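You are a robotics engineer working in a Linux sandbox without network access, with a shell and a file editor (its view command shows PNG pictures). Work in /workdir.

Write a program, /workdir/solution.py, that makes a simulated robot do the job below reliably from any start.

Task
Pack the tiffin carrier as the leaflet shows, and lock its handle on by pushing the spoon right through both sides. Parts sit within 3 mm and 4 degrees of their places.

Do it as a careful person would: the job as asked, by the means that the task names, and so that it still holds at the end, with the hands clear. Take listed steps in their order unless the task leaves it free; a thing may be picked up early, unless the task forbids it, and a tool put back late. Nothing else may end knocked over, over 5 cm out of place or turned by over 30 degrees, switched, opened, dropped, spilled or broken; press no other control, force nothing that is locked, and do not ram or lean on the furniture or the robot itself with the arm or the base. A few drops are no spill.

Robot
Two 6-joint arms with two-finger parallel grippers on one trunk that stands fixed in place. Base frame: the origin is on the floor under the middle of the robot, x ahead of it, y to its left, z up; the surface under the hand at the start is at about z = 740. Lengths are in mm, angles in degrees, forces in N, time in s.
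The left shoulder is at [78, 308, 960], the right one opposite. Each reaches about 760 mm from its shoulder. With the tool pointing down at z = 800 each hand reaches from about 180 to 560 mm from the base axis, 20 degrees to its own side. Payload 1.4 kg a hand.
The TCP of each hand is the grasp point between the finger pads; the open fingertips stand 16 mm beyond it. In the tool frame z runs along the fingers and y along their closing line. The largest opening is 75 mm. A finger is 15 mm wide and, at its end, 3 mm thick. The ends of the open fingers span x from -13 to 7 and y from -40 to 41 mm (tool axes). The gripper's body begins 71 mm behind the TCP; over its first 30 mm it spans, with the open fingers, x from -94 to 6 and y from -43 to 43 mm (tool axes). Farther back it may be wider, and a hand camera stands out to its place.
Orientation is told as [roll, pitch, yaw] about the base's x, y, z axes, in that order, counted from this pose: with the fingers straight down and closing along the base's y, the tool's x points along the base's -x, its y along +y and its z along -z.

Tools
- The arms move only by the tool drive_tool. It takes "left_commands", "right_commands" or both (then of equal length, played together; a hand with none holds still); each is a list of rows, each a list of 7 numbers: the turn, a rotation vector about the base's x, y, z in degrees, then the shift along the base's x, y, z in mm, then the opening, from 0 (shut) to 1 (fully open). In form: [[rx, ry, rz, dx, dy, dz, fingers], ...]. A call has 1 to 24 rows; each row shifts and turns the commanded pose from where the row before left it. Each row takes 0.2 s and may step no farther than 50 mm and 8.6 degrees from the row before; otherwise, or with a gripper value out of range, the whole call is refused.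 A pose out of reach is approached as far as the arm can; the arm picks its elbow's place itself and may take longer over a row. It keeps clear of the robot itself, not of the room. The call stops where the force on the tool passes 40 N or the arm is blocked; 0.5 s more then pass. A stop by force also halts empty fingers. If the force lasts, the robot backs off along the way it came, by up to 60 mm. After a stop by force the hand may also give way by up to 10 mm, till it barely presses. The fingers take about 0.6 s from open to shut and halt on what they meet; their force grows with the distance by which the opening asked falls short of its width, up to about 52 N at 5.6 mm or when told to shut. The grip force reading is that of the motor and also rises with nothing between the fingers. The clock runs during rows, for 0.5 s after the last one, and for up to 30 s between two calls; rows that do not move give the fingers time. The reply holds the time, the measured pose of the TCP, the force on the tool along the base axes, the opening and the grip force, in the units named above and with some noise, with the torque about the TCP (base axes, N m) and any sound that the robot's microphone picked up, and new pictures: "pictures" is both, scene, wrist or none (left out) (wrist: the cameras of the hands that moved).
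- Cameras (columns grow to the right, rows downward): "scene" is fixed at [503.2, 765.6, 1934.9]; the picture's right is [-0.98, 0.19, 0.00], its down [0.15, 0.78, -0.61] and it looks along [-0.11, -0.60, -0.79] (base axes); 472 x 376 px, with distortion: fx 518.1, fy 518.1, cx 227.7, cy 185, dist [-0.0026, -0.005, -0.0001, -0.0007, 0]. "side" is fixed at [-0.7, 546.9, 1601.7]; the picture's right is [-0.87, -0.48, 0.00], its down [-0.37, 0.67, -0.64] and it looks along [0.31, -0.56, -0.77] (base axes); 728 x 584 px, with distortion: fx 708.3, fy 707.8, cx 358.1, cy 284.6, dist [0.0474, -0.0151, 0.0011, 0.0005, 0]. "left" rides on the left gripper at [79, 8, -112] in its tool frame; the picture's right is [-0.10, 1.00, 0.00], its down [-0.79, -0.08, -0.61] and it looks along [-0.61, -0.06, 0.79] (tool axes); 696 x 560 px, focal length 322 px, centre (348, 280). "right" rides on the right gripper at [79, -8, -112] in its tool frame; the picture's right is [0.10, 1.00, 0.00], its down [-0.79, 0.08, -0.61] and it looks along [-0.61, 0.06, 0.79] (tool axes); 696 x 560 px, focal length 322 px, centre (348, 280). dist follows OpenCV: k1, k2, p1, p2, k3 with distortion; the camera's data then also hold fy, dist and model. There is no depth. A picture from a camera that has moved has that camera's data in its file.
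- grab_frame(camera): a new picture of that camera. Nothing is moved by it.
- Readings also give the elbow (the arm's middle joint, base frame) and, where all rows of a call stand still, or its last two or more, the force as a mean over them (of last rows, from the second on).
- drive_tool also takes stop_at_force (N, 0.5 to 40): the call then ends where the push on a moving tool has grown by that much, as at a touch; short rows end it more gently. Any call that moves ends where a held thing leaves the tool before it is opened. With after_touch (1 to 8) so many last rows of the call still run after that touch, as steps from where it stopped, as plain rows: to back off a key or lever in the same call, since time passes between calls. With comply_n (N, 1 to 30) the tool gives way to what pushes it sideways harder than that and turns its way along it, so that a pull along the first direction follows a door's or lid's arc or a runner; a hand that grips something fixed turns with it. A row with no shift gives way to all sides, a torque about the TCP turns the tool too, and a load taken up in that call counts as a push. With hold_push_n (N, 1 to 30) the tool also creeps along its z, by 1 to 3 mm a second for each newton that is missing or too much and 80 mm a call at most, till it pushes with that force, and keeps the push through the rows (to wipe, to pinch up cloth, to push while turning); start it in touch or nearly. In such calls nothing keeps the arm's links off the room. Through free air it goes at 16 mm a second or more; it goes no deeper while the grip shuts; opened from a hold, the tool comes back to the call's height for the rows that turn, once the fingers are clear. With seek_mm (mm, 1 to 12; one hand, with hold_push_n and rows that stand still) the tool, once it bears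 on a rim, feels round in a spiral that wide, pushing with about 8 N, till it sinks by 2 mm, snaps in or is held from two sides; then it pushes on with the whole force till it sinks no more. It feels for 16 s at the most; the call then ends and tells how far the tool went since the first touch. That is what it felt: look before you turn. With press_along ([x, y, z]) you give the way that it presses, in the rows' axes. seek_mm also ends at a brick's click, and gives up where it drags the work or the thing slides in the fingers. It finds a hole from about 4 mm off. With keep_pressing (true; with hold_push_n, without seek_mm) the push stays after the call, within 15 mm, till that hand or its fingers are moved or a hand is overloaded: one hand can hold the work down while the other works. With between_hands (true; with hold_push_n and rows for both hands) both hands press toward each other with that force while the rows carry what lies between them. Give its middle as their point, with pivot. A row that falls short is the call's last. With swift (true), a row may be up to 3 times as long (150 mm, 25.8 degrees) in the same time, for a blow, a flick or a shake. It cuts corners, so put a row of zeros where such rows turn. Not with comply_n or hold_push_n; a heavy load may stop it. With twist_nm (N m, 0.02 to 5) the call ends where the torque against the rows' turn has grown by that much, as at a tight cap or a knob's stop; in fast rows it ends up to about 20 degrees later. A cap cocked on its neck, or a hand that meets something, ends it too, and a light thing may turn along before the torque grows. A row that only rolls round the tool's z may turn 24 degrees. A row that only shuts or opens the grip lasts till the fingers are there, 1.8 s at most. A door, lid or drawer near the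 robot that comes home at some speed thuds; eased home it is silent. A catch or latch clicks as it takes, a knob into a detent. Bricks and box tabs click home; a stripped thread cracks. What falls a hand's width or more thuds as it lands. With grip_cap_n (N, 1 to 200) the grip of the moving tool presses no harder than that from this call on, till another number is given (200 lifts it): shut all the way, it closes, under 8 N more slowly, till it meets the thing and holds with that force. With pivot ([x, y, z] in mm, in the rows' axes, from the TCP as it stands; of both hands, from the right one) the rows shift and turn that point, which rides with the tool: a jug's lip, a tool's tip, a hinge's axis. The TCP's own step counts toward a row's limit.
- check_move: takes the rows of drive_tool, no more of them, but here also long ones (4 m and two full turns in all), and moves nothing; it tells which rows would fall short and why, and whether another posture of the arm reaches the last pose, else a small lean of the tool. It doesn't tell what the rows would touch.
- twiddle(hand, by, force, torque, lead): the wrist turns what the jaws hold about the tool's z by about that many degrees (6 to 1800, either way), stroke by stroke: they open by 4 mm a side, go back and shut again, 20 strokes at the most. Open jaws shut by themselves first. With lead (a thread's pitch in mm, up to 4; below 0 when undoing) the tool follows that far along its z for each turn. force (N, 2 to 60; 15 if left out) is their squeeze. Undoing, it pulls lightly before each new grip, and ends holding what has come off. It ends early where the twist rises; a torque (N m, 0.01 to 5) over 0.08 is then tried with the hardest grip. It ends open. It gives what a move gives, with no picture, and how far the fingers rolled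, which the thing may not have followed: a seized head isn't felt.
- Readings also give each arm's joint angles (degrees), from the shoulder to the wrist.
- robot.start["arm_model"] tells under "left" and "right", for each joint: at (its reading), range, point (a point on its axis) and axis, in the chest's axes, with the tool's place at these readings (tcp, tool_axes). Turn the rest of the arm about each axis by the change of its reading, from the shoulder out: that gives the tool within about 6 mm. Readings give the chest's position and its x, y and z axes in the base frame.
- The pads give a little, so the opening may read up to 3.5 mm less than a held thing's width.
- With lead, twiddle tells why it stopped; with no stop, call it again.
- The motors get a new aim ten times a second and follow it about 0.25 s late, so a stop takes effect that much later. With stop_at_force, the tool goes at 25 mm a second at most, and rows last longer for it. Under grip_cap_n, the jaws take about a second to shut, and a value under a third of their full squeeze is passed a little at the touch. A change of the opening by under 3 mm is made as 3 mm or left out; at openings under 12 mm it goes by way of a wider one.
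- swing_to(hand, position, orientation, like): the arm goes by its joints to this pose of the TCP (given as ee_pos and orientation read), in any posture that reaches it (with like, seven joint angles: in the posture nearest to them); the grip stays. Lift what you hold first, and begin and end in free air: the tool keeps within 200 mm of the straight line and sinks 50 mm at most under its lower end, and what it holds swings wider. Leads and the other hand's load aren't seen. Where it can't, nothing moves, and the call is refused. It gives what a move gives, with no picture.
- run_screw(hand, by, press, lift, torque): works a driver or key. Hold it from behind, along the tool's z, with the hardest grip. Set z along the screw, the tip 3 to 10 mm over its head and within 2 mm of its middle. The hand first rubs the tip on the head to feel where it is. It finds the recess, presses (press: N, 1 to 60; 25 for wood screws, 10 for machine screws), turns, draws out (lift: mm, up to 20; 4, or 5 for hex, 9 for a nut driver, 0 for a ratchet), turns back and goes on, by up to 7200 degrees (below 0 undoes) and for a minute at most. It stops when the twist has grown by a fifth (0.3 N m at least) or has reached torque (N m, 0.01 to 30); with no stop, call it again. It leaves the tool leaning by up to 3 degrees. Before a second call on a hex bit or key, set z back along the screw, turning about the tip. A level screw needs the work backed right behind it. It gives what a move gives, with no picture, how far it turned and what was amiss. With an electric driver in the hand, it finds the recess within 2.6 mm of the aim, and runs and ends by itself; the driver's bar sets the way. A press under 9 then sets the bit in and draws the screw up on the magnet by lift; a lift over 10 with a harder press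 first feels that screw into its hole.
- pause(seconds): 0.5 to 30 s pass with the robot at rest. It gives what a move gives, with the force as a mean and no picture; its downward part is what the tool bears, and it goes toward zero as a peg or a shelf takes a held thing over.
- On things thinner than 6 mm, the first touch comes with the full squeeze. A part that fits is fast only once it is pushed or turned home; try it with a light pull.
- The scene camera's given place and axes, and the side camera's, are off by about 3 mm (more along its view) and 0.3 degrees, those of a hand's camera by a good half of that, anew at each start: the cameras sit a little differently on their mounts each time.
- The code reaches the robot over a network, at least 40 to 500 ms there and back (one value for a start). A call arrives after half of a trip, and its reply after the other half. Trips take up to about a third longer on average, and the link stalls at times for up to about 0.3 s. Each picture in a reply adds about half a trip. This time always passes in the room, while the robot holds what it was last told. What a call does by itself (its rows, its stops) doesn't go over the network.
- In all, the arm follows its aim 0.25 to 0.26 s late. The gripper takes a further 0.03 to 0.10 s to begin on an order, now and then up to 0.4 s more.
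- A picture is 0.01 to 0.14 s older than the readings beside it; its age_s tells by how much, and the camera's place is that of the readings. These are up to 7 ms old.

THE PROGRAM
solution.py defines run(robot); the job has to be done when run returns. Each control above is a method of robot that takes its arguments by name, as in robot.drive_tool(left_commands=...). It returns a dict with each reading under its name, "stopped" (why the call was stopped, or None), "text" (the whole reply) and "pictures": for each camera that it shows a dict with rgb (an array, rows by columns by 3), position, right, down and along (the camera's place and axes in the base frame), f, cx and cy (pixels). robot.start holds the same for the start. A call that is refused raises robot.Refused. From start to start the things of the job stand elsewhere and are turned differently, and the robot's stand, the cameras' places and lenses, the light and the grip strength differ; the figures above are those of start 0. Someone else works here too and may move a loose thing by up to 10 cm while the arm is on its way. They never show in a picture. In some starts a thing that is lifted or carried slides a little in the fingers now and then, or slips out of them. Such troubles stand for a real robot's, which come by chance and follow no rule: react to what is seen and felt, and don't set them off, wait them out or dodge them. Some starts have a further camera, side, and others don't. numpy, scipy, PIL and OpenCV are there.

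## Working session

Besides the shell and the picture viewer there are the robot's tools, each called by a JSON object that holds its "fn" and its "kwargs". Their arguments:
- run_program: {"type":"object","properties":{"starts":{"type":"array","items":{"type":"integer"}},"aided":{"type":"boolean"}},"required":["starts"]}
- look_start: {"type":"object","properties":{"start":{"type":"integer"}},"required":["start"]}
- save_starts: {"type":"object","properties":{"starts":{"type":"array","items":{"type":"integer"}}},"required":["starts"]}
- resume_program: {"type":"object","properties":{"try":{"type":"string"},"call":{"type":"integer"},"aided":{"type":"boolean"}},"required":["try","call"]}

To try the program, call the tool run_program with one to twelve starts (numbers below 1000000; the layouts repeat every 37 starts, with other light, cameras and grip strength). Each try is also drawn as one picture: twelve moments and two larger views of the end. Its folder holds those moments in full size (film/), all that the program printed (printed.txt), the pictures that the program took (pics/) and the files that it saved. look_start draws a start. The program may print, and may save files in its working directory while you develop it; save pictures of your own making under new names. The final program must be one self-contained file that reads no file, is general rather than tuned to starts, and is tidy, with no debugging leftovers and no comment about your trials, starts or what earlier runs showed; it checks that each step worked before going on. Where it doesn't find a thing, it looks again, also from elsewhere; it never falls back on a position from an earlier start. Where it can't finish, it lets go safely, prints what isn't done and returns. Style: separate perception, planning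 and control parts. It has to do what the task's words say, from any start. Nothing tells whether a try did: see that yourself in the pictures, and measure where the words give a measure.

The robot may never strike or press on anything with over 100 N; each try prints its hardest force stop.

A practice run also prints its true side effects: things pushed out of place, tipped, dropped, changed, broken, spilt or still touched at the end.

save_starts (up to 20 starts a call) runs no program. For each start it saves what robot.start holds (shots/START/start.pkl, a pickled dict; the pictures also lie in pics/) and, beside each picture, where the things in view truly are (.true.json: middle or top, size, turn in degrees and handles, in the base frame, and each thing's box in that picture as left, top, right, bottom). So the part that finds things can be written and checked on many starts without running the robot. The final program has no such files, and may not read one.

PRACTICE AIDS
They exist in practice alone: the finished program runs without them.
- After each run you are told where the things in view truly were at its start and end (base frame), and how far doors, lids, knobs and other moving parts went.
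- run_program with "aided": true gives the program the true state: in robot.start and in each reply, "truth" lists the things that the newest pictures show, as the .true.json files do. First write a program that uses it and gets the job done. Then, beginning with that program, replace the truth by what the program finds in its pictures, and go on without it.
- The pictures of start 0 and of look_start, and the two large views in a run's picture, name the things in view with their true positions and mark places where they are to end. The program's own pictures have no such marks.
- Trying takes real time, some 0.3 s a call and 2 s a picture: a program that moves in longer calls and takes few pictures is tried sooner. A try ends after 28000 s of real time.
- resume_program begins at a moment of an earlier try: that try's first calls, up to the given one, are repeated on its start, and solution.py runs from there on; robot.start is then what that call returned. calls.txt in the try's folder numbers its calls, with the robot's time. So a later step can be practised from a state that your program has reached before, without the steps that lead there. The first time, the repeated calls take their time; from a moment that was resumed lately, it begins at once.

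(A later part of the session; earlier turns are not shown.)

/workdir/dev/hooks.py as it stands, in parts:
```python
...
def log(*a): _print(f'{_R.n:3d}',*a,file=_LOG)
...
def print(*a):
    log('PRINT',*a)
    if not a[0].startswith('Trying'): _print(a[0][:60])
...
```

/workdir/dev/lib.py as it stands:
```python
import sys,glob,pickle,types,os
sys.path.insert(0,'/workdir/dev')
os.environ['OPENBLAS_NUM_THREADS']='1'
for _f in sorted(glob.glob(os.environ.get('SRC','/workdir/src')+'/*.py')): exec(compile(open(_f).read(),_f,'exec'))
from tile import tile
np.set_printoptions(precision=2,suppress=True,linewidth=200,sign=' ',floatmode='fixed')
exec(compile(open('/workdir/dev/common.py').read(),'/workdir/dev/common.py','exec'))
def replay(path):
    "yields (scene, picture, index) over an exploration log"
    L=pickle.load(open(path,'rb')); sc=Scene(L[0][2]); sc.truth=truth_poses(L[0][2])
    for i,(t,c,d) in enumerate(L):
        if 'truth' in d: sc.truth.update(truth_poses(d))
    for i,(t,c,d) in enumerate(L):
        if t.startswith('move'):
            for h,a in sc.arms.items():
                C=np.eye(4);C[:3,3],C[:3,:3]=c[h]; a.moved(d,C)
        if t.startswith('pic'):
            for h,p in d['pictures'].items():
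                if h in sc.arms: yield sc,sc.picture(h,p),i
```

```bash
cd /workdir && ls dev && cat dev/build.py dev/lg dev/lq dev/ed.py && cat dev/fin.py && ls -d runs* */ | head -40
```

```text
base0.py
build.py
cal0.pkl
cal0.py
cal1.py
col0.py
common.py
crop.py
det0.pkl
det0.py
det1.py
det2.py
ed.py
fin.py
fric.py
hooks.py
inh.py
lay.py
leaf.py
leaf2.py
lg
lib.py
lq
map0.py
map1.py
mass.py
met0.py
met1.py
met2.py
met3.py
met4.py
met5.py
met6.py
met7.py
mock.py
moves.py
ortho.py
plan0.py
plan1.py
rat.py
rep.py
rp.py
rs.py
rv.py
show.py
slips.py
sv.py
sv2.py
t.py
tab.py
tables.pkl
tile.py
tr.py
trunk.py
truth.py
view.py
x1.py
x2.py
x3.py
x4.py
import sys,glob,base64,zlib
# build.py            -> final program;  build.py dev [extra.py] [state.pkl] -> with hooks
s=''.join(open(f).read() for f in sorted(glob.glob('/workdir/src/*.py'))).rstrip()+'\n'
if len(sys.argv)>1:
    for f in ['common.py']+sys.argv[2:]+['hooks.py']:
        s+='\n'+(f"STATE={base64.b64encode(zlib.compress(open(f,'rb').read()))!r}" if f.endswith('.pkl') else open('/workdir/dev/'+f).read())
open('/workdir/solution.py','w').write(s); compile(s,'solution.py','exec')
import shutil,time; shutil.copytree('/workdir/src',f'/tmp/bak/{int(time.time())}',dirs_exist_ok=True)
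#!/bin/bash
# lg RUN:start from to [grep]
r=$(printf %03d ${1%%:*}); awk -v a=${2:-0} -v b=${3:-9999} '$1+0>=a && $1+0<=b' /workdir/runs/${r}_start${1##*:}/log.txt | grep -E "${4:-.}" | sed -E 's/\.0\b//g; s/\[ +/[/g; s/ +/ /g; s/,//g' | cut -c1-${W:-170}
#!/bin/bash
# terse log: lq RUN:start from to [grep]
W=400 /workdir/dev/lg "$@" | grep -v ' ease ' | sed -E 's/ fr \[[-0-9 ]*\] -?[0-9]*//; s/(bean|rice|spin|leaf|rest)\?? [0-9]+( |$)//g; s/ (slide|travel) (.) \[[-0-9 ]*\] err (\[[^]]*\]) \[[^]]*\]/ \1 \2\3/; s/ F \[[-0-9. ]*\]//; s/rattle \[[-0-9 ]*\]/R/; s/ z \[[-0-9 ]*\]//; s/^ *[0-9]+ [a-z ]{3,7} est/ e/; s/ tilt / t/g; s/ cpu.*//; s/^ +//' | tr '\n' ' ' | sed -E 's/ ([0-9]+ (look|PRINT|PLAN|SITS|TEXT|DONE))/\n\1/g'; echo
import glob
class F:
    "checked edits of a source file"
    def __init__(s,k): s.p=(glob.glob(f'/workdir/src/{k}*') or glob.glob(f'/workdir/dev/{k}.py'))[0]; s.s=open(s.p).read()
    def r(s,a,b,n=1):
        assert s.s.count(a)==n,(s.p,s.s.count(a),a[:80]); s.s=s.s.replace(a,b); open(s.p,'w').write(s.s); return s
    def cut(s,a,b,new):
        assert s.s.count(a)==1,(s.p,s.s.count(a),a); i=s.s.index(a); j=s.s.index(b,i+1) if b else len(s.s); s.s=s.s[:i]+new+s.s[j:]; open(s.p,'w').write(s.s); return s
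"fin.py RUN: true final offsets from the places, and the retries"
from lib import *
import re
G={'rice tin':(0,0,30),'spinach tin':(0,0,69),'bean tin':(0,0,108),'empty tin':(0,0,147),'pickle cup':(24,0,145),'curd cup':(-24,0,145),'lid':(0,0,177),'handle':(0,0,214),'spoon':(17,0,191)}
for r in sorted(glob.glob(f'/workdir/runs/{int(sys.argv[1]):03d}_*')):
    calls,_=pickle.load(open(r+'/rec.pkl','rb')); raw={}; rel={}
    for k,kw,d in calls:
        now={NAMES.get(t['name'],t['name']):t for t in d.get('truth',[])}; raw.update(now); f=raw.get('frame')
        for n in now:
            if n in G and f: rel[n]=(apply(yawed(-f['yaw']),np.array(raw[n]['centre'])-f['centre']+[0,0,106])-G[n],raw[n]['tilt'])
    L=open(r+'/log.txt').read().split('\n'); ev=[]
    for l in L:
        w=l.split()
        if 'PRINT Trying' in l: ev.append(w[0]+':'+re.sub(r'the |is |\.','',l.split('again: ')[1]).replace('not where it was','?').replace(' arm stopped short','-stop')[:24])
        if 'left the tool' in l: ev.append(w[0]+':SLIP')
        if 'SITS False' in l: ev.append(w[0]+':!'+l.split('] ')[1][:4])
    print(r[-11:].split('start')[1],' '.join(f"{n[:2]}{np.linalg.norm(rel[n][0]):.1f}"+(f"/{rel[n][1]}" if rel[n][1] else '') for n in G if n in rel),'|',', '.join(ev))
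dev/
pics/
runs
runs/
shots/
src/
start0/
v/
```

```bash
cd /workdir && cat dev/hooks.py dev/x2.py && cat dev/mock.py | head -120
```

```text
# ---- development only ----
import pickle, time, traceback, os
_LOG=open('log.txt','w',buffering=1)
np.set_printoptions(precision=1,suppress=True,linewidth=250,sign=' ',floatmode='fixed')
_print=print
def log(*a): _print(f'{_R.n:3d}',*a,file=_LOG)
def six(E): return np.r_[E[:3,3],turn_of(E)]
class _Rec:
    def __init__(s,r):
        s.r=r; s.start=r.start; s.Refused=r.Refused; s.n=0; s.truth={}; s.raw={}; s.last=dict(r.start); s.calls=[('start',{},r.start)]; s.note(r.start); s.looks=[]
    def note(s,d):
        s.truth.update(truth_poses(d)); s.raw.update({NAMES.get(t['name'],t['name']):t for t in d.get('truth',[])}); s.last.update(d)
    def __getattr__(s,k):
        def f(**kw):
            d=getattr(s.r,k)(**kw); s.n+=1; s.note(d); s.calls.append((k,kw,{a:({c:{x:y for x,y in p.items() if x!='rgb'} for c,p in b.items()} if a=='pictures' else b) for a,b in d.items()}))
            t=d['text'].split('time:')[0].strip()
            if k!='grab_frame' and (t or d['stopped']): log('TEXT',t[:300],d['stopped'])
            for a in d:
                if 'sound' in a or 'hear' in a: log('SOUND',d[a])
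            return d
        return f
_observe=Scene.observe
def _obs(self,pic,*a,**k):
    m=_observe(self,pic,*a,**k)
    log('look',pic.arm.side[0],*[f'{k[:4]}{"?"*self.things[k].missing} {v*100:.0f}' for k,v in m.items() if v is not None])
    _R.looks.append(dict(n=_R.n,side=pic.arm.side,cam=pic.camera.place,tool=pic.arm.place,opening=pic.arm.opening,merits=m,things={n:t.place for n,t in self.things.items() if t.found},raw=dict(_R.raw)))
    return m
Scene.observe=_obs
def _wrap(name):
    f=getattr(Hand,name)
    def g(self,goal,*a,**k):
        t0=time.process_time(); f(self,goal,*a,**k); T=self.arm.place
        log(name,self.side[0],goal[:3,3].round(),'err',T[:3,3]-goal[:3,3],turn_of(T@inverse(goal)),'F',_R.last[self.side+'_contact_force'],*([f'cpu {time.process_time()-t0:.1f}'] if time.process_time()-t0>1 else []))
    setattr(Hand,name,g)
for _n in ('slide','travel','ease'): _wrap(_n)
_sf=Hand.set_fingers
def _f(self,o,**k): _sf(self,o,**k); log('fingers',self.side[0],o,'->',self.arm.opening,_R.last[self.side+'_grasp_force'])
Hand.set_fingers=_f
def tr(n): t=_R.raw.get(n); return t and (n,t['centre'],t['yaw'],t['tilt'],t['foot_top_z'])
_plan=plan_carry
def plan_carry(sc,t,tg):
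    t0=time.process_time(); p=_plan(sc,t,tg); z=p.grip[:3,2]
    log('PLAN',t.name,p.side,f'{p.cost:.0f}','direct' if p.target is tg else f'via {np.round(p.target.offset[:2])}','yaw',p.yaw,'tilt',round(np.arccos(-z[2])/DEG),'way',np.array(p.way[0]),f'cpu {time.process_time()-t0:.1f}'); return p
def rel(sc,t):
    "estimated and true pose of a thing's middle in the frame's axes"
    a,f,fr=_R.raw.get(t.name),_R.raw.get('frame'),sc.things['frame'].place
    c=apply(inverse(fr)@t.place,(0,0,a['size'][2]/2 if a else 0)); s=f'{t.name[:6]} est {c} tilt {tilt_of(t.place):.1f}'
    if not(a and f): return s
    y=yaw_of(fr)+(f['yaw']-yaw_of(fr)+90)%180-90
    return s+f" true {apply(yawed(-y),np.array(a['centre'])-f['centre']+[0,0,106])} tilt {a['tilt']} z {np.array(a['foot_top_z'])-740}"+(f" yaw {(yaw_of(t.place)-yaw_of(fr)+90)%180-90:.1f}/{(a['yaw']-f['yaw']+90)%180-90}" if t.shape.symmetry else '')+f" fr {f['centre'][:2]} {f['yaw']}"+(f" FRAME TILT {f['tilt']}" if f['tilt'] else '')
_look=Hand.look
def _lk(self,*w,**k):
    try: return _look(self,*w,**k)
    finally:
        for t in [t for t in self.scene.things.values() if isinstance(t.parent,Arm)] or w[:1]: log('   ',rel(self.scene,t))
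Hand.look=_lk
_sits=Job.sits
def _si(self,t,tol):
    ok=_sits(self,t,tol); log('SITS',ok,(inverse(self.targets[t.name].place())@t.place)[:3,3],rel(self.scene,t)); return ok
Job.sits=_si
_rattle=Hand.rattle
def _ra(self,goal,*a,**k):
    e=_rattle(self,goal,*a,**k); log('rattle',(e*100).round().astype(int),self.arm.place[:3,3]-goal[:3,3]); return e
Hand.rattle=_ra
_ps=plan_stand
def plan_stand(sc):
    t0=time.process_time(); m=_ps(sc); f=sc.things['frame'].place
    log('STAND',f[:2,3].round(),round(yaw_of(f)),stand_costs(sc,f[None]),m and (m[0].name,np.round(m[1].offset[:2]),round(m[1].yaws[0])),f'cpu {time.process_time()-t0:.1f}'); return m
def print(*a):
    log('PRINT',*a)
    if not a[0].startswith('Trying'): _print(a[0][:60])
_pack=Job.pack
def _pk(self,t):
    _pack(self,t); log('DONE',t.name,'t',_R.last['time'])
    for h in self.hands.values(): h.robot=None
    dump(self,f'state{_R.n}.pkl')
    for h in self.hands.values(): h.robot=_R
Job.pack=_pk
_poses=Route.poses
def _rt(self):
    try: return _poses(self)
    except Trouble: log('NOROUTE',self.space.arm.side,self.ends.ravel(),'room',self.room,'gaps',self.end_gaps); raise
Route.poses=_rt
_search=Scene.search
def _se(self,pics,t,*a,**k):
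    e=_search(self,pics,t,*a,**k)
    if _R.n>14: log('search',t.name,len(pics),f'{e:.2f}',t.place[:3,3].round(),round(yaw_of(t.place)),tr(t.name) if _R.n>15 else '')
    return e
Scene.search=_se
_EV=[]; _DEPTH=[0]
def _tok(a):
    if isinstance(a,Thing): return ('@t',a.name)
    if isinstance(a,Arm): return ('@a',a.side)
    if isinstance(a,Picture): return ('@p',getattr(a,'n',0))
    if isinstance(a,list): return [_tok(x) for x in a]
    return a
def _event(cls,name):
    f=getattr(cls,name)
    def g(self,*a,**k):
        if not _DEPTH[0] and _R.n:
            _EV.append((_R.n,_tok(self) if cls is not Scene else None,name,[self.command,self.load,self.load_at] if name=='read' else [a[0]] if name=='picture' else _tok(list(a)),k))
        _DEPTH[0]+=1
        try: r=f(self,*a,**k)
        finally: _DEPTH[0]-=1
        if name=='picture': r.n=_R.n
        return r
    setattr(cls,name,g)
for _c,_ns in ((Scene,'picture take_bearings calibrate observe search keep measure_table gripped settled track follow fit'),(Arm,'read'),(Body,'attach doubt turn restart'),(Thing,'lose')):
    for _n in _ns.split(): _event(_c,_n)
_run=run
def run(robot):
    global _R
    _R=_Rec(robot); t0=time.time()
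    try: _run(_R)
    except BaseException: log(traceback.format_exc()); _print(traceback.format_exc().strip().split('\n')[-1][:200])
    finally:
        log('END sim',_R.last['time'],'real',round(time.time()-t0),'cpu',round(time.process_time()))
        pickle.dump((_R.calls,_R.looks),open('rec.pkl','wb')); pickle.dump((_EV,globals().get('STATE')),open('ev.pkl','wb'))
ATTEMPTS=6
"mock.py [layouts]: runs the built solution.py against ideal joints, with sight replaced by the layout's true places"
import sys,os,pickle,time,io,contextlib
os.environ['OPENBLAS_NUM_THREADS']='1'
sys.path.insert(0,'/workdir/dev')
from multiprocessing import Pool
def one(s):
    import plan0
    os.makedirs(f'/tmp/mock/{s}',exist_ok=True); os.chdir(f'/tmp/mock/{s}')
    g={'__name__':'sol'}; exec(compile(open('/workdir/solution.py').read(),'/workdir/solution.py','exec'),g); G=type('G',(),g); np=g['np']
    ref=plan0.setup(s); st=pickle.load(open(f'/workdir/shots/{s}/start.pkl','rb')); Scene=g['Scene']; box={}
    class R:
        start=st; Refused=type('Refused',(Exception,),{}); T={h:g['read_pose'](st,h) for h in ('left','right')}; t=0; pics=0
        def drive_tool(r,**kw):
            d=dict(stopped=None,text='time: 0')
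            for h in r.T:
                rows=kw.get(h+'_commands')
                if not rows: continue
                assert len(rows)<=24
                for x in rows:
                    assert np.linalg.norm(x[:3])<8.6 and np.linalg.norm(x[3:6])<50 and 0<=x[6]<=1
                    T=g['pose'](turn=x[:3])@r.T[h]; T[:3,3]=r.T[h][:3,3]+x[3:6]; r.T[h]=T
                r.t+=.5+.2*len(rows); T=box.pop('to',r.T[h]) if len(rows)<=24 and np.allclose(r.T[h],box.get('cmd',0),atol=.3) else r.T[h]
                d.update({h+'_ee_pos':T[:3,3],h+'_orientation':g['Rotation'].from_matrix((T@g['FINGERS_DOWN'])[:3,:3]).as_euler('xyz',degrees=True),h+'_gripper_width':x[6]*75 or box.get('w',0),h+'_contact_force':[0,0,0],h+'_grasp_force':0,'time':round(r.t)})
            return d
        def grab_frame(r,camera): r.pics+=1; return dict(text='',stopped=None,pictures={camera:st['pictures'][camera]})
    def search(sc,pics,t,*a,**k):
        if t.name not in box: t.restart(ref.things[t.name].place,np.zeros(6)); box[t.name]=1
        t.found=True; t.missing=False; return 1
    Scene.search=search; Scene.calibrate=Scene.keep=lambda *a:None; Scene.track=lambda *a:1.0
    Scene.measure_table=lambda sc,p:setattr(sc,'table',ref.table)
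    Scene.picture=lambda sc,side,data:g['Picture'](sc.arms[side],data,[])
    ra=g['Arm'].readings_at
    def readings_at(a,tools): a.belief.mean[a.play]=0; q=ra(a,tools); box['to']=a.chain.forward(q[-1])[0]; return q
    g['Arm'].readings_at=readings_at
    dr=g['Hand'].drive
    def drive(h,c,**k): box['cmd']=h.arm.chain.forward(c[-1])[0]; box.setdefault('to',h.arm.chain.forward(h.arm.joints)[0]); return dr(h,c,**k)
    g['Hand'].drive=drive
    pk=g['pick']
    def pick(h,t,p): box['w']=g['HOLDS'][t.name].width; return pk(h,t,p)
    g['pick']=pick
    pc=g['plan_carry']
    def plan_carry(*a):
        try: return pc(*a)
        except g['Trouble'] as e: raise RuntimeError(str(e))
    g['plan_carry']=plan_carry
    r=R(); o=io.StringIO(); t0=time.time()
    with contextlib.redirect_stdout(o): g['run'](r)
    L=open('log.txt').read().split('\n'); pl=[l.split() for l in L if ' PLAN ' in l]
    pl=[(w[2][:2],w[w.index('left' if 'left' in w else 'right'):]) for w in pl]
    return f"{s} cpu{time.time()-t0:.0f} sim{r.t:.0f} p{r.pics} "+' '.join(f"{n}:{w[0][0]}{w[1]}{'>'*(w[2]=='via')}" for n,w in pl[::2])+' '+('|'.join(l[10:] for l in L if 'PRINT' in l and 'is packed' not in l)+o.getvalue().replace('The carrier is packed and its handle is locked on.','')).strip().replace('\n','|').replace('Trying again:','Tr').replace('there is no clear way for the hand','noway')[-80:]
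if __name__=='__main__':
    for r in Pool(2,maxtasksperchild=1).imap(one,[int(a) for a in sys.argv[1:]] or range(37)): print(r,flush=True)
```

```bash
cd /workdir && python3 dev/fin.py 20; for s in 47 52 58 68; do grep -n "SITS" runs/020_start$s/log.txt | grep -i spo | cut -c1-200; done
```

```text
45 ri1.0 sp0.0 be0.0 em1.0 pi3.6 cu1.0 li2.0 ha359.7 sp241.3 | 285:!curd, 335:something holds right ha, 342:something holds right ha, 345:lid ?, 347:lid ?, 349:lid ?
47 ri0.0 sp1.4 be1.4 em1.0 pi1.4 cu1.8 li2.2 ha0.0 sp2.1 | 165:!bean, 210:SLIP, 211:right-stop, 326:!curd, 539:!spoo, 563:!spoo
51 ri0.0 sp0.0 be1.0 em2.2 pi0.4 cu1.1 li2.2 ha1.4 sp1.2 | 25:SLIP, 26:right-stop, 247:pickle cup ?
52 ri1.0 sp1.0 be2.2 em2.0 pi0.6 cu1.6 li1.0 ha1.0 sp1.0 | 58:frame ?, 218:!empt, 258:SLIP, 259:right-stop, 362:handle ?, 372:handle ?, 447:something holds right ha, 528:!spoo
56 ri1.4 sp1.4 be1.4 em1.0 pi0.4 cu2.0 li1.0 ha1.0 sp1.8 | 261:!pick, 290:!pick, 345:!curd
58 ri1.0 sp1.4 be1.0 em1.0 pi1.4 cu1.5 li1.0 ha1.4 sp1.2 | 299:something holds right ha, 446:!spoo
59 ri1.0 sp1.0 be1.4 em1.4 pi1.0 cu1.4 li1.4 ha1.4 sp1.1 | 225:!pick, 253:!pick, 311:!curd
68 ri1.4 sp1.0 be1.0 em1.0 pi1.2 cu1.1 li2.0 ha1.0 sp1.2 | 467:!spoo
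791:539 SITS False [-1.5 -1.4  0.6] spoon est [ 15.5  -1.4 191.6] tilt 0.5 true [  15.3    0.6  191.0] tilt 0 z [ 187.0  195.0] yaw 0.7/0.0 fr [420.0, -60.0] -124.0
827:563 SITS False [-1.1 -2.5 -1.0] spoon est [ 15.9  -2.6 190.0] tilt 1.5 true [ 17.2  -0.5 191.0] tilt 0 z [ 187.0  195.0] yaw -0.9/-2.0 fr [420.0, -60.0] -124.0
869:591 SITS True [ 0.1 -0.5 -0.4] spoon est [ 17.1  -0.5 190.6] tilt 0.9 true [  18.8    1.0  191.0] tilt 0 z [ 187.0  195.0] yaw -0.0/-1.0 fr [420.0, -60.0] -125.0
793:528 SITS False [ 4.4 -0.9 -0.9] spoon est [ 21.4  -0.9 190.0] tilt 0.9 true [ 21.9  -1.2 191.0] tilt 0 z [ 187.0  195.0] yaw 1.3/1.0 fr [462.0, -129.0] -130.0
829:551 SITS True [ 0.2 -0.7 -0.0] spoon est [ 17.1  -0.7 191.0] tilt 0.4 true [ 16.3  -0.7 191.0] tilt 0 z [ 187.0  195.0] yaw -0.1/-1.0 fr [462.0, -129.0] -130.0
676:446 SITS False [-3.5 -0.6  0.5] spoon est [ 13.5  -0.6 191.5] tilt 0.6 true [ 15.0  -0.5 191.0] tilt 0 z [ 187.0  195.0] yaw -0.1/-1.0 fr [439.0, -64.0] -125.0
717:473 SITS True [-0.8  0.6  0.6] spoon est [  16.2    0.5  191.6] tilt 1.2 true [  15.8    0.1  191.0] tilt 0 z [ 187.0  195.0] yaw -0.6/-1.0 fr [439.0, -64.0] -125.0
695:467 SITS False [-2.2 -0.3  0.2] spoon est [ 14.8  -0.3 191.2] tilt 0.3 true [ 14.9  -0.3 191.0] tilt 0 z [ 187.0  195.0] yaw 0.1/1.0 fr [460.0, -122.0] -131.0
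730:490 SITS True [-0.5  0.4  0.5] spoon est [  16.5    0.4  191.5] tilt 0.9 true [  16.4    1.0  191.0] tilt 0 z [ 187.0  195.0] yaw 1.4/1.0 fr [460.0, -122.0] -131.0
```

```bash
cd /workdir && dev/lq 20:45 322 350; echo; dev/lq 20:52 518 529; echo; dev/lq 20:68 457 468
```

```text
322 R [1.7 -0.3 1.4] 323 R [0.8 -0.1 -0.7] 324 fingers r 0 -> 20.9 53.3 325 slide r[3.1 1.1 0.8]
326 look r lid 71 fram 80  e [23.2 -129.9 40] t0.4 true [24 -130.1 40] t0
326 PLAN lid right 16 direct yaw 165 t27 way [0 0 58] 327 travel r[2.3 -1.9 0]
328 look r lid 76 fram 75 empt 65 pick 75 hand 64 spoo 88  e [-1.2 1.4 235.9] t0.1 true [-1.4 1.4 234] t0 329 R [0.6 1.6 0.7] 330 slide r[2.6 1.5 6.3]
331 look r lid 15 fram 60 empt 74 hand 59 spoo 88  e [-2.9 1.6 193.1] t1.2 true [-7.1 2.8 193] t33 332 R [3.5 -0.8 8.6] 333 R [2.7 1.1 8.1] 334 R [2.6 1 8] 335 R [3 0.4 7.7]
335 PRINT Trying again: something holds the right hand back. 336 slide r[1.2 -0.7 -1.9]
336 PLAN lid right 13 direct yaw 165 t27 way [0 0 58] 337 slide r[1.3 1.6 5.6]
338 look r lid 17 fram 65 empt 71 hand 61 spoo 88  e [-2.2 -0.2 192.4] t0.4 true [-6.4 0.7 193] t32 339 R [1.8 1.7 8.3] 340 R [2.8 0.8 7.9] 341 R [2.7 1.2 7.8] 342 R [2.1 1.9 7.5]
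342 PRINT Trying again: something holds the right hand back. 343 slide r[1.8 0.2 1.3] 344 travel r[-0.7 -0.6 0.2]
345 look r lid 12 hand 42 e [-42.7 -148.2 53.7] t0.6 true [-46.7 -148.5 54] t31
345 PRINT Trying again: the lid is not where it was. 346 travel r[1 -1 0.1]
347 look r lid 11 hand 38 e [-44.2 -148.1 53.5] t0.2 true [-48.1 -148.5 55] t31
347 PRINT Trying again: the lid is not where it was. 348 travel r[0.2 -0.3 0.3]
349 look r lid 12 hand 37 e [-44 -148.5 53.7] t0.2 true [-48.1 -148.5 55] t31
349 PRINT Trying again: the lid is not where it was. 350 travel r[0.8 -0.7 0.6] 

518 R [-1.9 -3.1 -0]
519 look l fram 61 lid 53 hand 50 spoo 41 e [20.8 0.3 192.3] t0.7 true [21.9 -1.2 194] t1 yaw 0/0
520 look r fram 66 hand 60 spoo 73  e [20.4 0 192.4] t0.7 true [21.9 -1.2 194] t1 yaw 0/0 521 R [-2 -3.8 0.2]
522 look l fram 61 lid 53 hand 49 spoo 39 e [21.1 0.6 192.4] t0.6 true [21.9 -1.2 195] t1 yaw 0.2/1
523 look r fram 66 hand 62 spoo 70  e [20.5 0.3 192.5] t0.5 true [21.9 -1.2 195] t1 yaw 0.2/1 524 fingers r 45 -> 45 0 525 slide r[0.2 -2 2.7]
526 look r fram 61 lid 72 hand 59 spoo 64  527 travel l[0.1 0.6 1.9]
528 look l fram 67 lid 48 hand 42 spoo 46  e [21.4 -0.9 190] t0.9 true [21.9 -1.2 191] t0 yaw 1.3/1
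528 SITS False [4.4 -0.9 -0.9] spoon est [21.4 -0.9 190] t0.9 true [21.9 -1.2 191] t0 yaw 1.3/1
528 PLAN spoon right 19 direct yaw 0 t32 way [150 0 0] 529 travel l[-1.7 -1.6 -0.1] 

457 R [1.2 0.8 0]
458 look l fram 65 lid 63 hand 62 spoo 63  e [15.7 0.1 191.7] t0.1 true [14.9 -0.3 192] t1 yaw 0.1/1
459 look r fram 61 hand 67 spoo 63  e [16 -0.7 191.9] t0.1 true [14.9 -0.3 192] t1 yaw 0/1 460 R [1.1 0.3 -0.1]
461 look l fram 61 lid 62 hand 62 spoo 64  e [16.2 0.4 191.5] t0.1 true [14.9 -0.3 192] t1 yaw 0.1/1
462 look r fram 60 hand 67 spoo 66  e [16.2 0 191.6] t0.2 true [14.9 -0.3 192] t1 yaw 0/1 463 fingers r 45 -> 45.2 0.1 464 slide r[1 1 -2.8]
465 look r fram 54 lid 44 hand 63 spoo 68  466 travel l[1.2 1.5 1.2]
467 look l fram 64 lid 65 hand 58 spoo 58 e [14.8 -0.3 191.2] t0.3 true [14.9 -0.3 191] t0 yaw 0.1/1
467 SITS False [-2.2 -0.3 0.2] spoon est [14.8 -0.3 191.2] t0.3 true [14.9 -0.3 191] t0 yaw 0.1/1
467 PLAN spoon right 19 direct yaw 0 t32 way [150 0 0] 468 travel l[0.5 -0.6 -0.2] 
```

```bash
cd /workdir && dev/lq 20:56 245 292; echo; dev/lq 20:59 210 226
```

```text
245 R [-1.1 -0.3 0.4] 246 slide l[-1.1 -1.3 -0.7]
247 look l pick 73 fram 75 empt 64 spoo 62 e [26.2 -0.1 152.7] t0.2 true [26.6 -0.1 152] t0 248 R [0.8 -0.5 0.5] 249 R [-0.5 -0.8 0.1] 250 R [0.4 -1.3 1.5]
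251 look l pick 70 fram 72 empt 64 spoo 62 e [25.4 1 146.3] t0.5 true [25.5 1.5 146] t1 252 R [-0.2 -2.7 1.8]
253 look l pick 67 fram 71 empt 62 spoo 61 e [25.6 1.8 146] t0.4 true [25.5 1.5 146] t1 254 R [0.2 -1.5 3.3]
255 look l pick 64 fram 77 empt 62 spoo 56 e [25.4 0.9 148.7] t0.4 true [26.1 0.7 148] t1 256 fingers l 50 -> 50.2 0.1 257 slide l[0.4 -0.4 -5.5]
258 look l fram 75 empt 72 pick 77 spoo 61 259 fingers l 75 -> 75.1 0.1 260 travel l[0.5 -0.5 0.4]
261 look l fram 64 empt 70 pick 92 curd 65 spoo 88  e [26 0.9 146.2] t0.4 true [25.5 1.5 145] t0
261 SITS False [2.8 2.2 0.2] pickle est [26.8 2.2 145.3] t0 true [25.5 1.5 145] t0
261 PLAN pickle cup right 43 direct yaw 180 t6 way [0 0 50] 262 travel l[0.3 1.5 1.2] 263 fingers r 50 -> 49.9 0 264 travel r[1 -3 -0.6]
265 look r fram 63 empt 60 pick 56 lid 75 hand 45 spoo 83  e [26.4 1.7 145.4] t0 true [25.5 1.5 145] t0 266 slide r[-0.4 -1.8 -2.3]
267 look r fram 64 empt 57 pick 53 lid 74 hand 45 spoo 86  e [26.3 1.7 145.5] t0 true [25.5 1.5 145] t0 268 R [-0.8 -0.9 -0.7] 269 slide r[-0.8 -1 1.5]
270 look r fram 66 empt 72 lid 74 hand 47 spoo 86 e [26.3 1.7 145.5] t0 true [25.5 1.5 145] t0 271 R [1.7 -0.1 2.4] 272 R [0.2 -0.1 -0] 273 fingers r 0 -> 41.2 58.2
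273 PLAN pickle cup right 27 direct yaw 180 t6 way [0 0 50] 274 slide r[1.7 0.8 0.8]
275 look r pick 45 fram 65 empt 66 lid 73 hand 45 spoo 87  e [21.7 1.6 154.9] t0.8 true [21.9 1.5 155] t0 276 R [0 -0.4 -1.1] 277 R [-0.9 1.2 0.5] 278 R [0.5 0.8 0.3] 279 R [-0.5 -1.4 1.5]
280 look r fram 61 empt 64 lid 75 hand 53 spoo 87  e [25.7 0.8 147.1] t0.1 true [26.1 0.7 147] t0 281 R [1.4 -1.1 0.2]
282 look r fram 63 empt 68 lid 72 hand 48 spoo 87  e [24.6 1.8 145.5] t0.3 true [24.7 1 146] t0 283 R [0.7 -0.7 0.3]
284 look r fram 64 empt 68 lid 73 hand 54 spoo 87  e [24.7 1.7 145.5] t0.4 true [24.7 1 146] t0 285 fingers r 50 -> 50.2 0 286 slide r[1.7 0.8 -0.7]
287 look r fram 61 empt 63 pick 56 lid 75 hand 48 spoo 82  288 fingers r 75 -> 75.1 0.1 289 travel r[-0.7 -1.6 -0.7]
290 look r fram 61 empt 68 pick 80 lid 65 curd 72 hand 57 spoo 78 e [25.2 1.9 145.5] t0.4 true [24.7 1 145] t0
290 SITS False [1 2.1 0.2] pickle est [25 2.1 145.2] t0 true [24.7 1 145] t0
290 PLAN pickle cup right 38 direct yaw 180 t12 way [0 0 50] 291 fingers r 50 -> 49.9 0 292 travel r[0.5 -1.1 1.5] 

210 R [-0 -0.3 -0.1] 211 slide r[-0.4 1.6 0.7]
212 look r fram 68 empt 58 lid 70 hand 46 spoo 82  e [22.7 -0.8 154.5] t0.2 true [22 -1.7 154] t0 213 R [0.4 0.5 0.7] 214 R [-0.2 1.8 0.7]
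215 look r fram 67 empt 61 lid 70 hand 45 spoo 82  e [22.1 -0.7 146.2] t0.2 true [22 -1.7 146] t0 216 R [-0.7 1.1 0.4]
217 look r fram 66 empt 59 lid 69 hand 44 spoo 81  e [22.9 -1.2 146.1] t0.3 true [22.7 -2.4 146] t0 218 R [0.7 1.7 0.7]
219 look r fram 64 empt 59 lid 70 hand 47 spoo 82  e [21.6 -0.9 145.7] t0.3 true [21.3 -2.5 146] t0 220 fingers r 50 -> 50 0.1 221 slide r[0.1 1.4 -0.9]
222 look r fram 63 empt 61 pick 58 lid 35 hand 44 spoo 81  223 fingers r 75 -> 75 0 224 travel r[-0.5 1.1 -1.4]
225 look r fram 61 empt 56 pick 75 curd 33 hand 42 spoo 54  e [21.7 -1.5 145.5] t1 true [21.3 -2.5 145] t0
225 SITS False [-2.3 -1.3 0.1] pickle est [21.3 -1.3 145.1] t0 true [21.3 -2.5 145] t0
225 PLAN pickle cup right 37 direct yaw 180 t12 way [0 0 50] 226 fingers r 50 -> 50 0 
```

```bash
cd /workdir && cat > dev/ss.py <<'E'
"ss.py RUNS: estimate minus truth at the SITS checks"
import sys,glob,re,numpy as np,collections
D=collections.defaultdict(list)
for r in sys.argv[1:]:
  for f in glob.glob(f'/workdir/runs/{int(r):03d}_*/log.txt'):
    for l in open(f):
        if 'SITS' in l and 'true' in l:
            v=[np.array(x.split(),float) for x in re.findall(r'\[([-0-9. ]*)\]',l)[:3]]
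            D[l.split('] ')[1][:4]].append(np.r_[v[1]-v[2],v[0],v[2],'True' in l])
np.set_printoptions(precision=1,suppress=True,linewidth=200)
for k,v in D.items():
    v=np.array(v); print(k,len(v),'ok',int(v[:,-1].sum()),'est-true mean',v[:,:3].mean(0),'sd',v[:,:3].std(0),'max',abs(v[:,:3]).max(0),'| off sd',v[:,3:6].std(0))
E
python3 dev/ss.py 18 19 20; cat runs/0{18,19,20}_*/log.txt /tmp/mock/*/log.txt | grep PLAN | grep -E "tin" | grep direct | sed -E 's/.*way \[ *([-0-9.]+) +([-0-9.]+) +([-0-9.]+).*/\2 \3/; s/-//' | sort | uniq -c; cat dev/rp.py | head -40
```

```text
rice 14 ok 14 est-true mean [0.1 0.3 0. ] sd [0.4 0.5 0.1] max [0.9 1.  0.2] | off sd [0.4 0.6 0.1]
spin 15 ok 14 est-true mean [-0.1 -0.1  0.1] sd [0.6 0.4 0.1] max [1.  0.8 0.2] | off sd [0.5 0.8 0.1]
bean 15 ok 14 est-true mean [ 0.1 -0.1  0.2] sd [0.5 0.7 0.2] max [1.  1.3 0.8] | off sd [0.7 1.3 0.7]
empt 14 ok 12 est-true mean [-0.2  0.1  0.2] sd [0.6 0.5 0.2] max [1.3 1.  1. ] | off sd [0.9 1.4 0.8]
pick 16 ok 12 est-true mean [0.2 0.6 0.2] sd [0.7 0.5 0.1] max [1.4 1.2 0.4] | off sd [1.1 1.2 0.1]
curd 20 ok 11 est-true mean [-0.9  0.2  0.4] sd [0.6 0.9 0.9] max [1.6 3.2 4.5] | off sd [1.1 1.  0.9]
lid  10 ok 10 est-true mean [0.4 0.  0.2] sd [0.6 0.3 0.1] max [1.4 0.5 0.3] | off sd [0.5 0.6 0.1]
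hand 9 ok 9 est-true mean [0.5 0.  0.2] sd [0.4 0.6 0.4] max [1.1 1.  0.7] | off sd [0.5 0.4 0.8]
spoo 13 ok 8 est-true mean [-0.4 -0.7  0.1] sd [0.7 0.9 0.5] max [1.7 2.1 1. ] | off sd [1.8 0.8 0.5]
      5 0.0 40.0
     27 70.0 121.0
    360 70.0 16.0
     30 70.0 51.0
     18 70.0 86.0
"rp.py RUN:start...: replays the recorded perception with the present source; prints the errors near the stack"
from lib import *
from multiprocessing import Pool
import base64,zlib
def events(r,stop=9999):
    r=r.split(':'); run=f"/workdir/runs/{int(r[0]):03d}_start{r[1]}"
    calls,looks=pickle.load(open(run+'/rec.pkl','rb')); EV,ST=pickle.load(open(run+'/ev.pkl','rb')); sc=Scene(calls[0][2]); pics={}; raw={l['n']:l['raw'] for l in looks}
    if ST: restore(sc,pickle.loads(zlib.decompress(base64.b64decode(ST))))
    files=[f for f in sorted(glob.glob(run+'/pics/*.png'),key=lambda f:int(f.split('/')[-1].split('_')[0])) if '/000_' not in f]
    files=dict(zip([i for i,c in enumerate(calls) if i and c[2].get('pictures')][::-1],files[::-1]))
    def un(a):
        if isinstance(a,list): return [un(x) for x in a]
        if isinstance(a,tuple) and isinstance(a[0],str): return {'@t':sc.things,'@a':sc.arms,'@p':pics}[a[0]][a[1]]
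        return a
    for n,o,name,a,k in EV:
        if n>stop: return
        o=un(o) or sc; res=None
        if name=='read': o.command,o.load,o.load_at=a; o.read(calls[n][2])
        elif name=='picture':
            pics[n]=sc.picture(a[0],{**calls[n][2]['pictures'][a[0]],'rgb':cv2.imread(files[n])[...,::-1].copy()}); pics.pop(sorted(pics)[0]) if len(pics)>9 else 0
        else: res=getattr(o,name)(*un(a),**k)
        yield n,name,un(a),res,sc,raw.get(n)
def err(sc,raw,t):
    a,f,fr=raw.get(t.name),raw.get('frame'),sc.things['frame'].place
    y=yaw_of(fr)+(f['yaw']-yaw_of(fr)+90)%180-90; tr=apply(yawed(-y),np.array(a['centre'])-f['centre']+[0,0,106])
    return apply(inverse(fr)@t.place,(0,0,a['size'][2]/2))-tr,tr
def one(r):
    E=collections.defaultdict(list)
    for n,name,a,res,sc,raw in events(r):
        if name!='observe': continue
        ts=[t for t in sc.things.values() if t.holder] or [sc.things[k] for k in packing_targets(sc.things) if sc.things[k].parent][-1:]
        for t in ts:
            if t.name!='frame' and res[t.name]:
                e,tr=err(sc,raw,t)
                if np.hypot(*tr[:2])<(200 if t.name=='spoon' else 40) and math.dist(a[0].camera.place[:3,3],t.place[:3,3])<260: E[t.name[:4]+('^' if t.holder else '_')].append([*e,res[t.name]])
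    A={k:np.mean(v,0) for k,v in E.items()}
    return f"{r} rms {np.sqrt(np.mean([v[:3]**2 for v in A.values()],0))} "+' '.join(f"{k}{v[0]:.1f},{v[1]:.1f},{v[2]:.1f}/{v[3]*100:.0f}" for k,v in A.items() if not os.environ.get('Q'))
if __name__=='__main__':
    for o in Pool(2).imap(one,sys.argv[1:]): print(o,flush=True)
```

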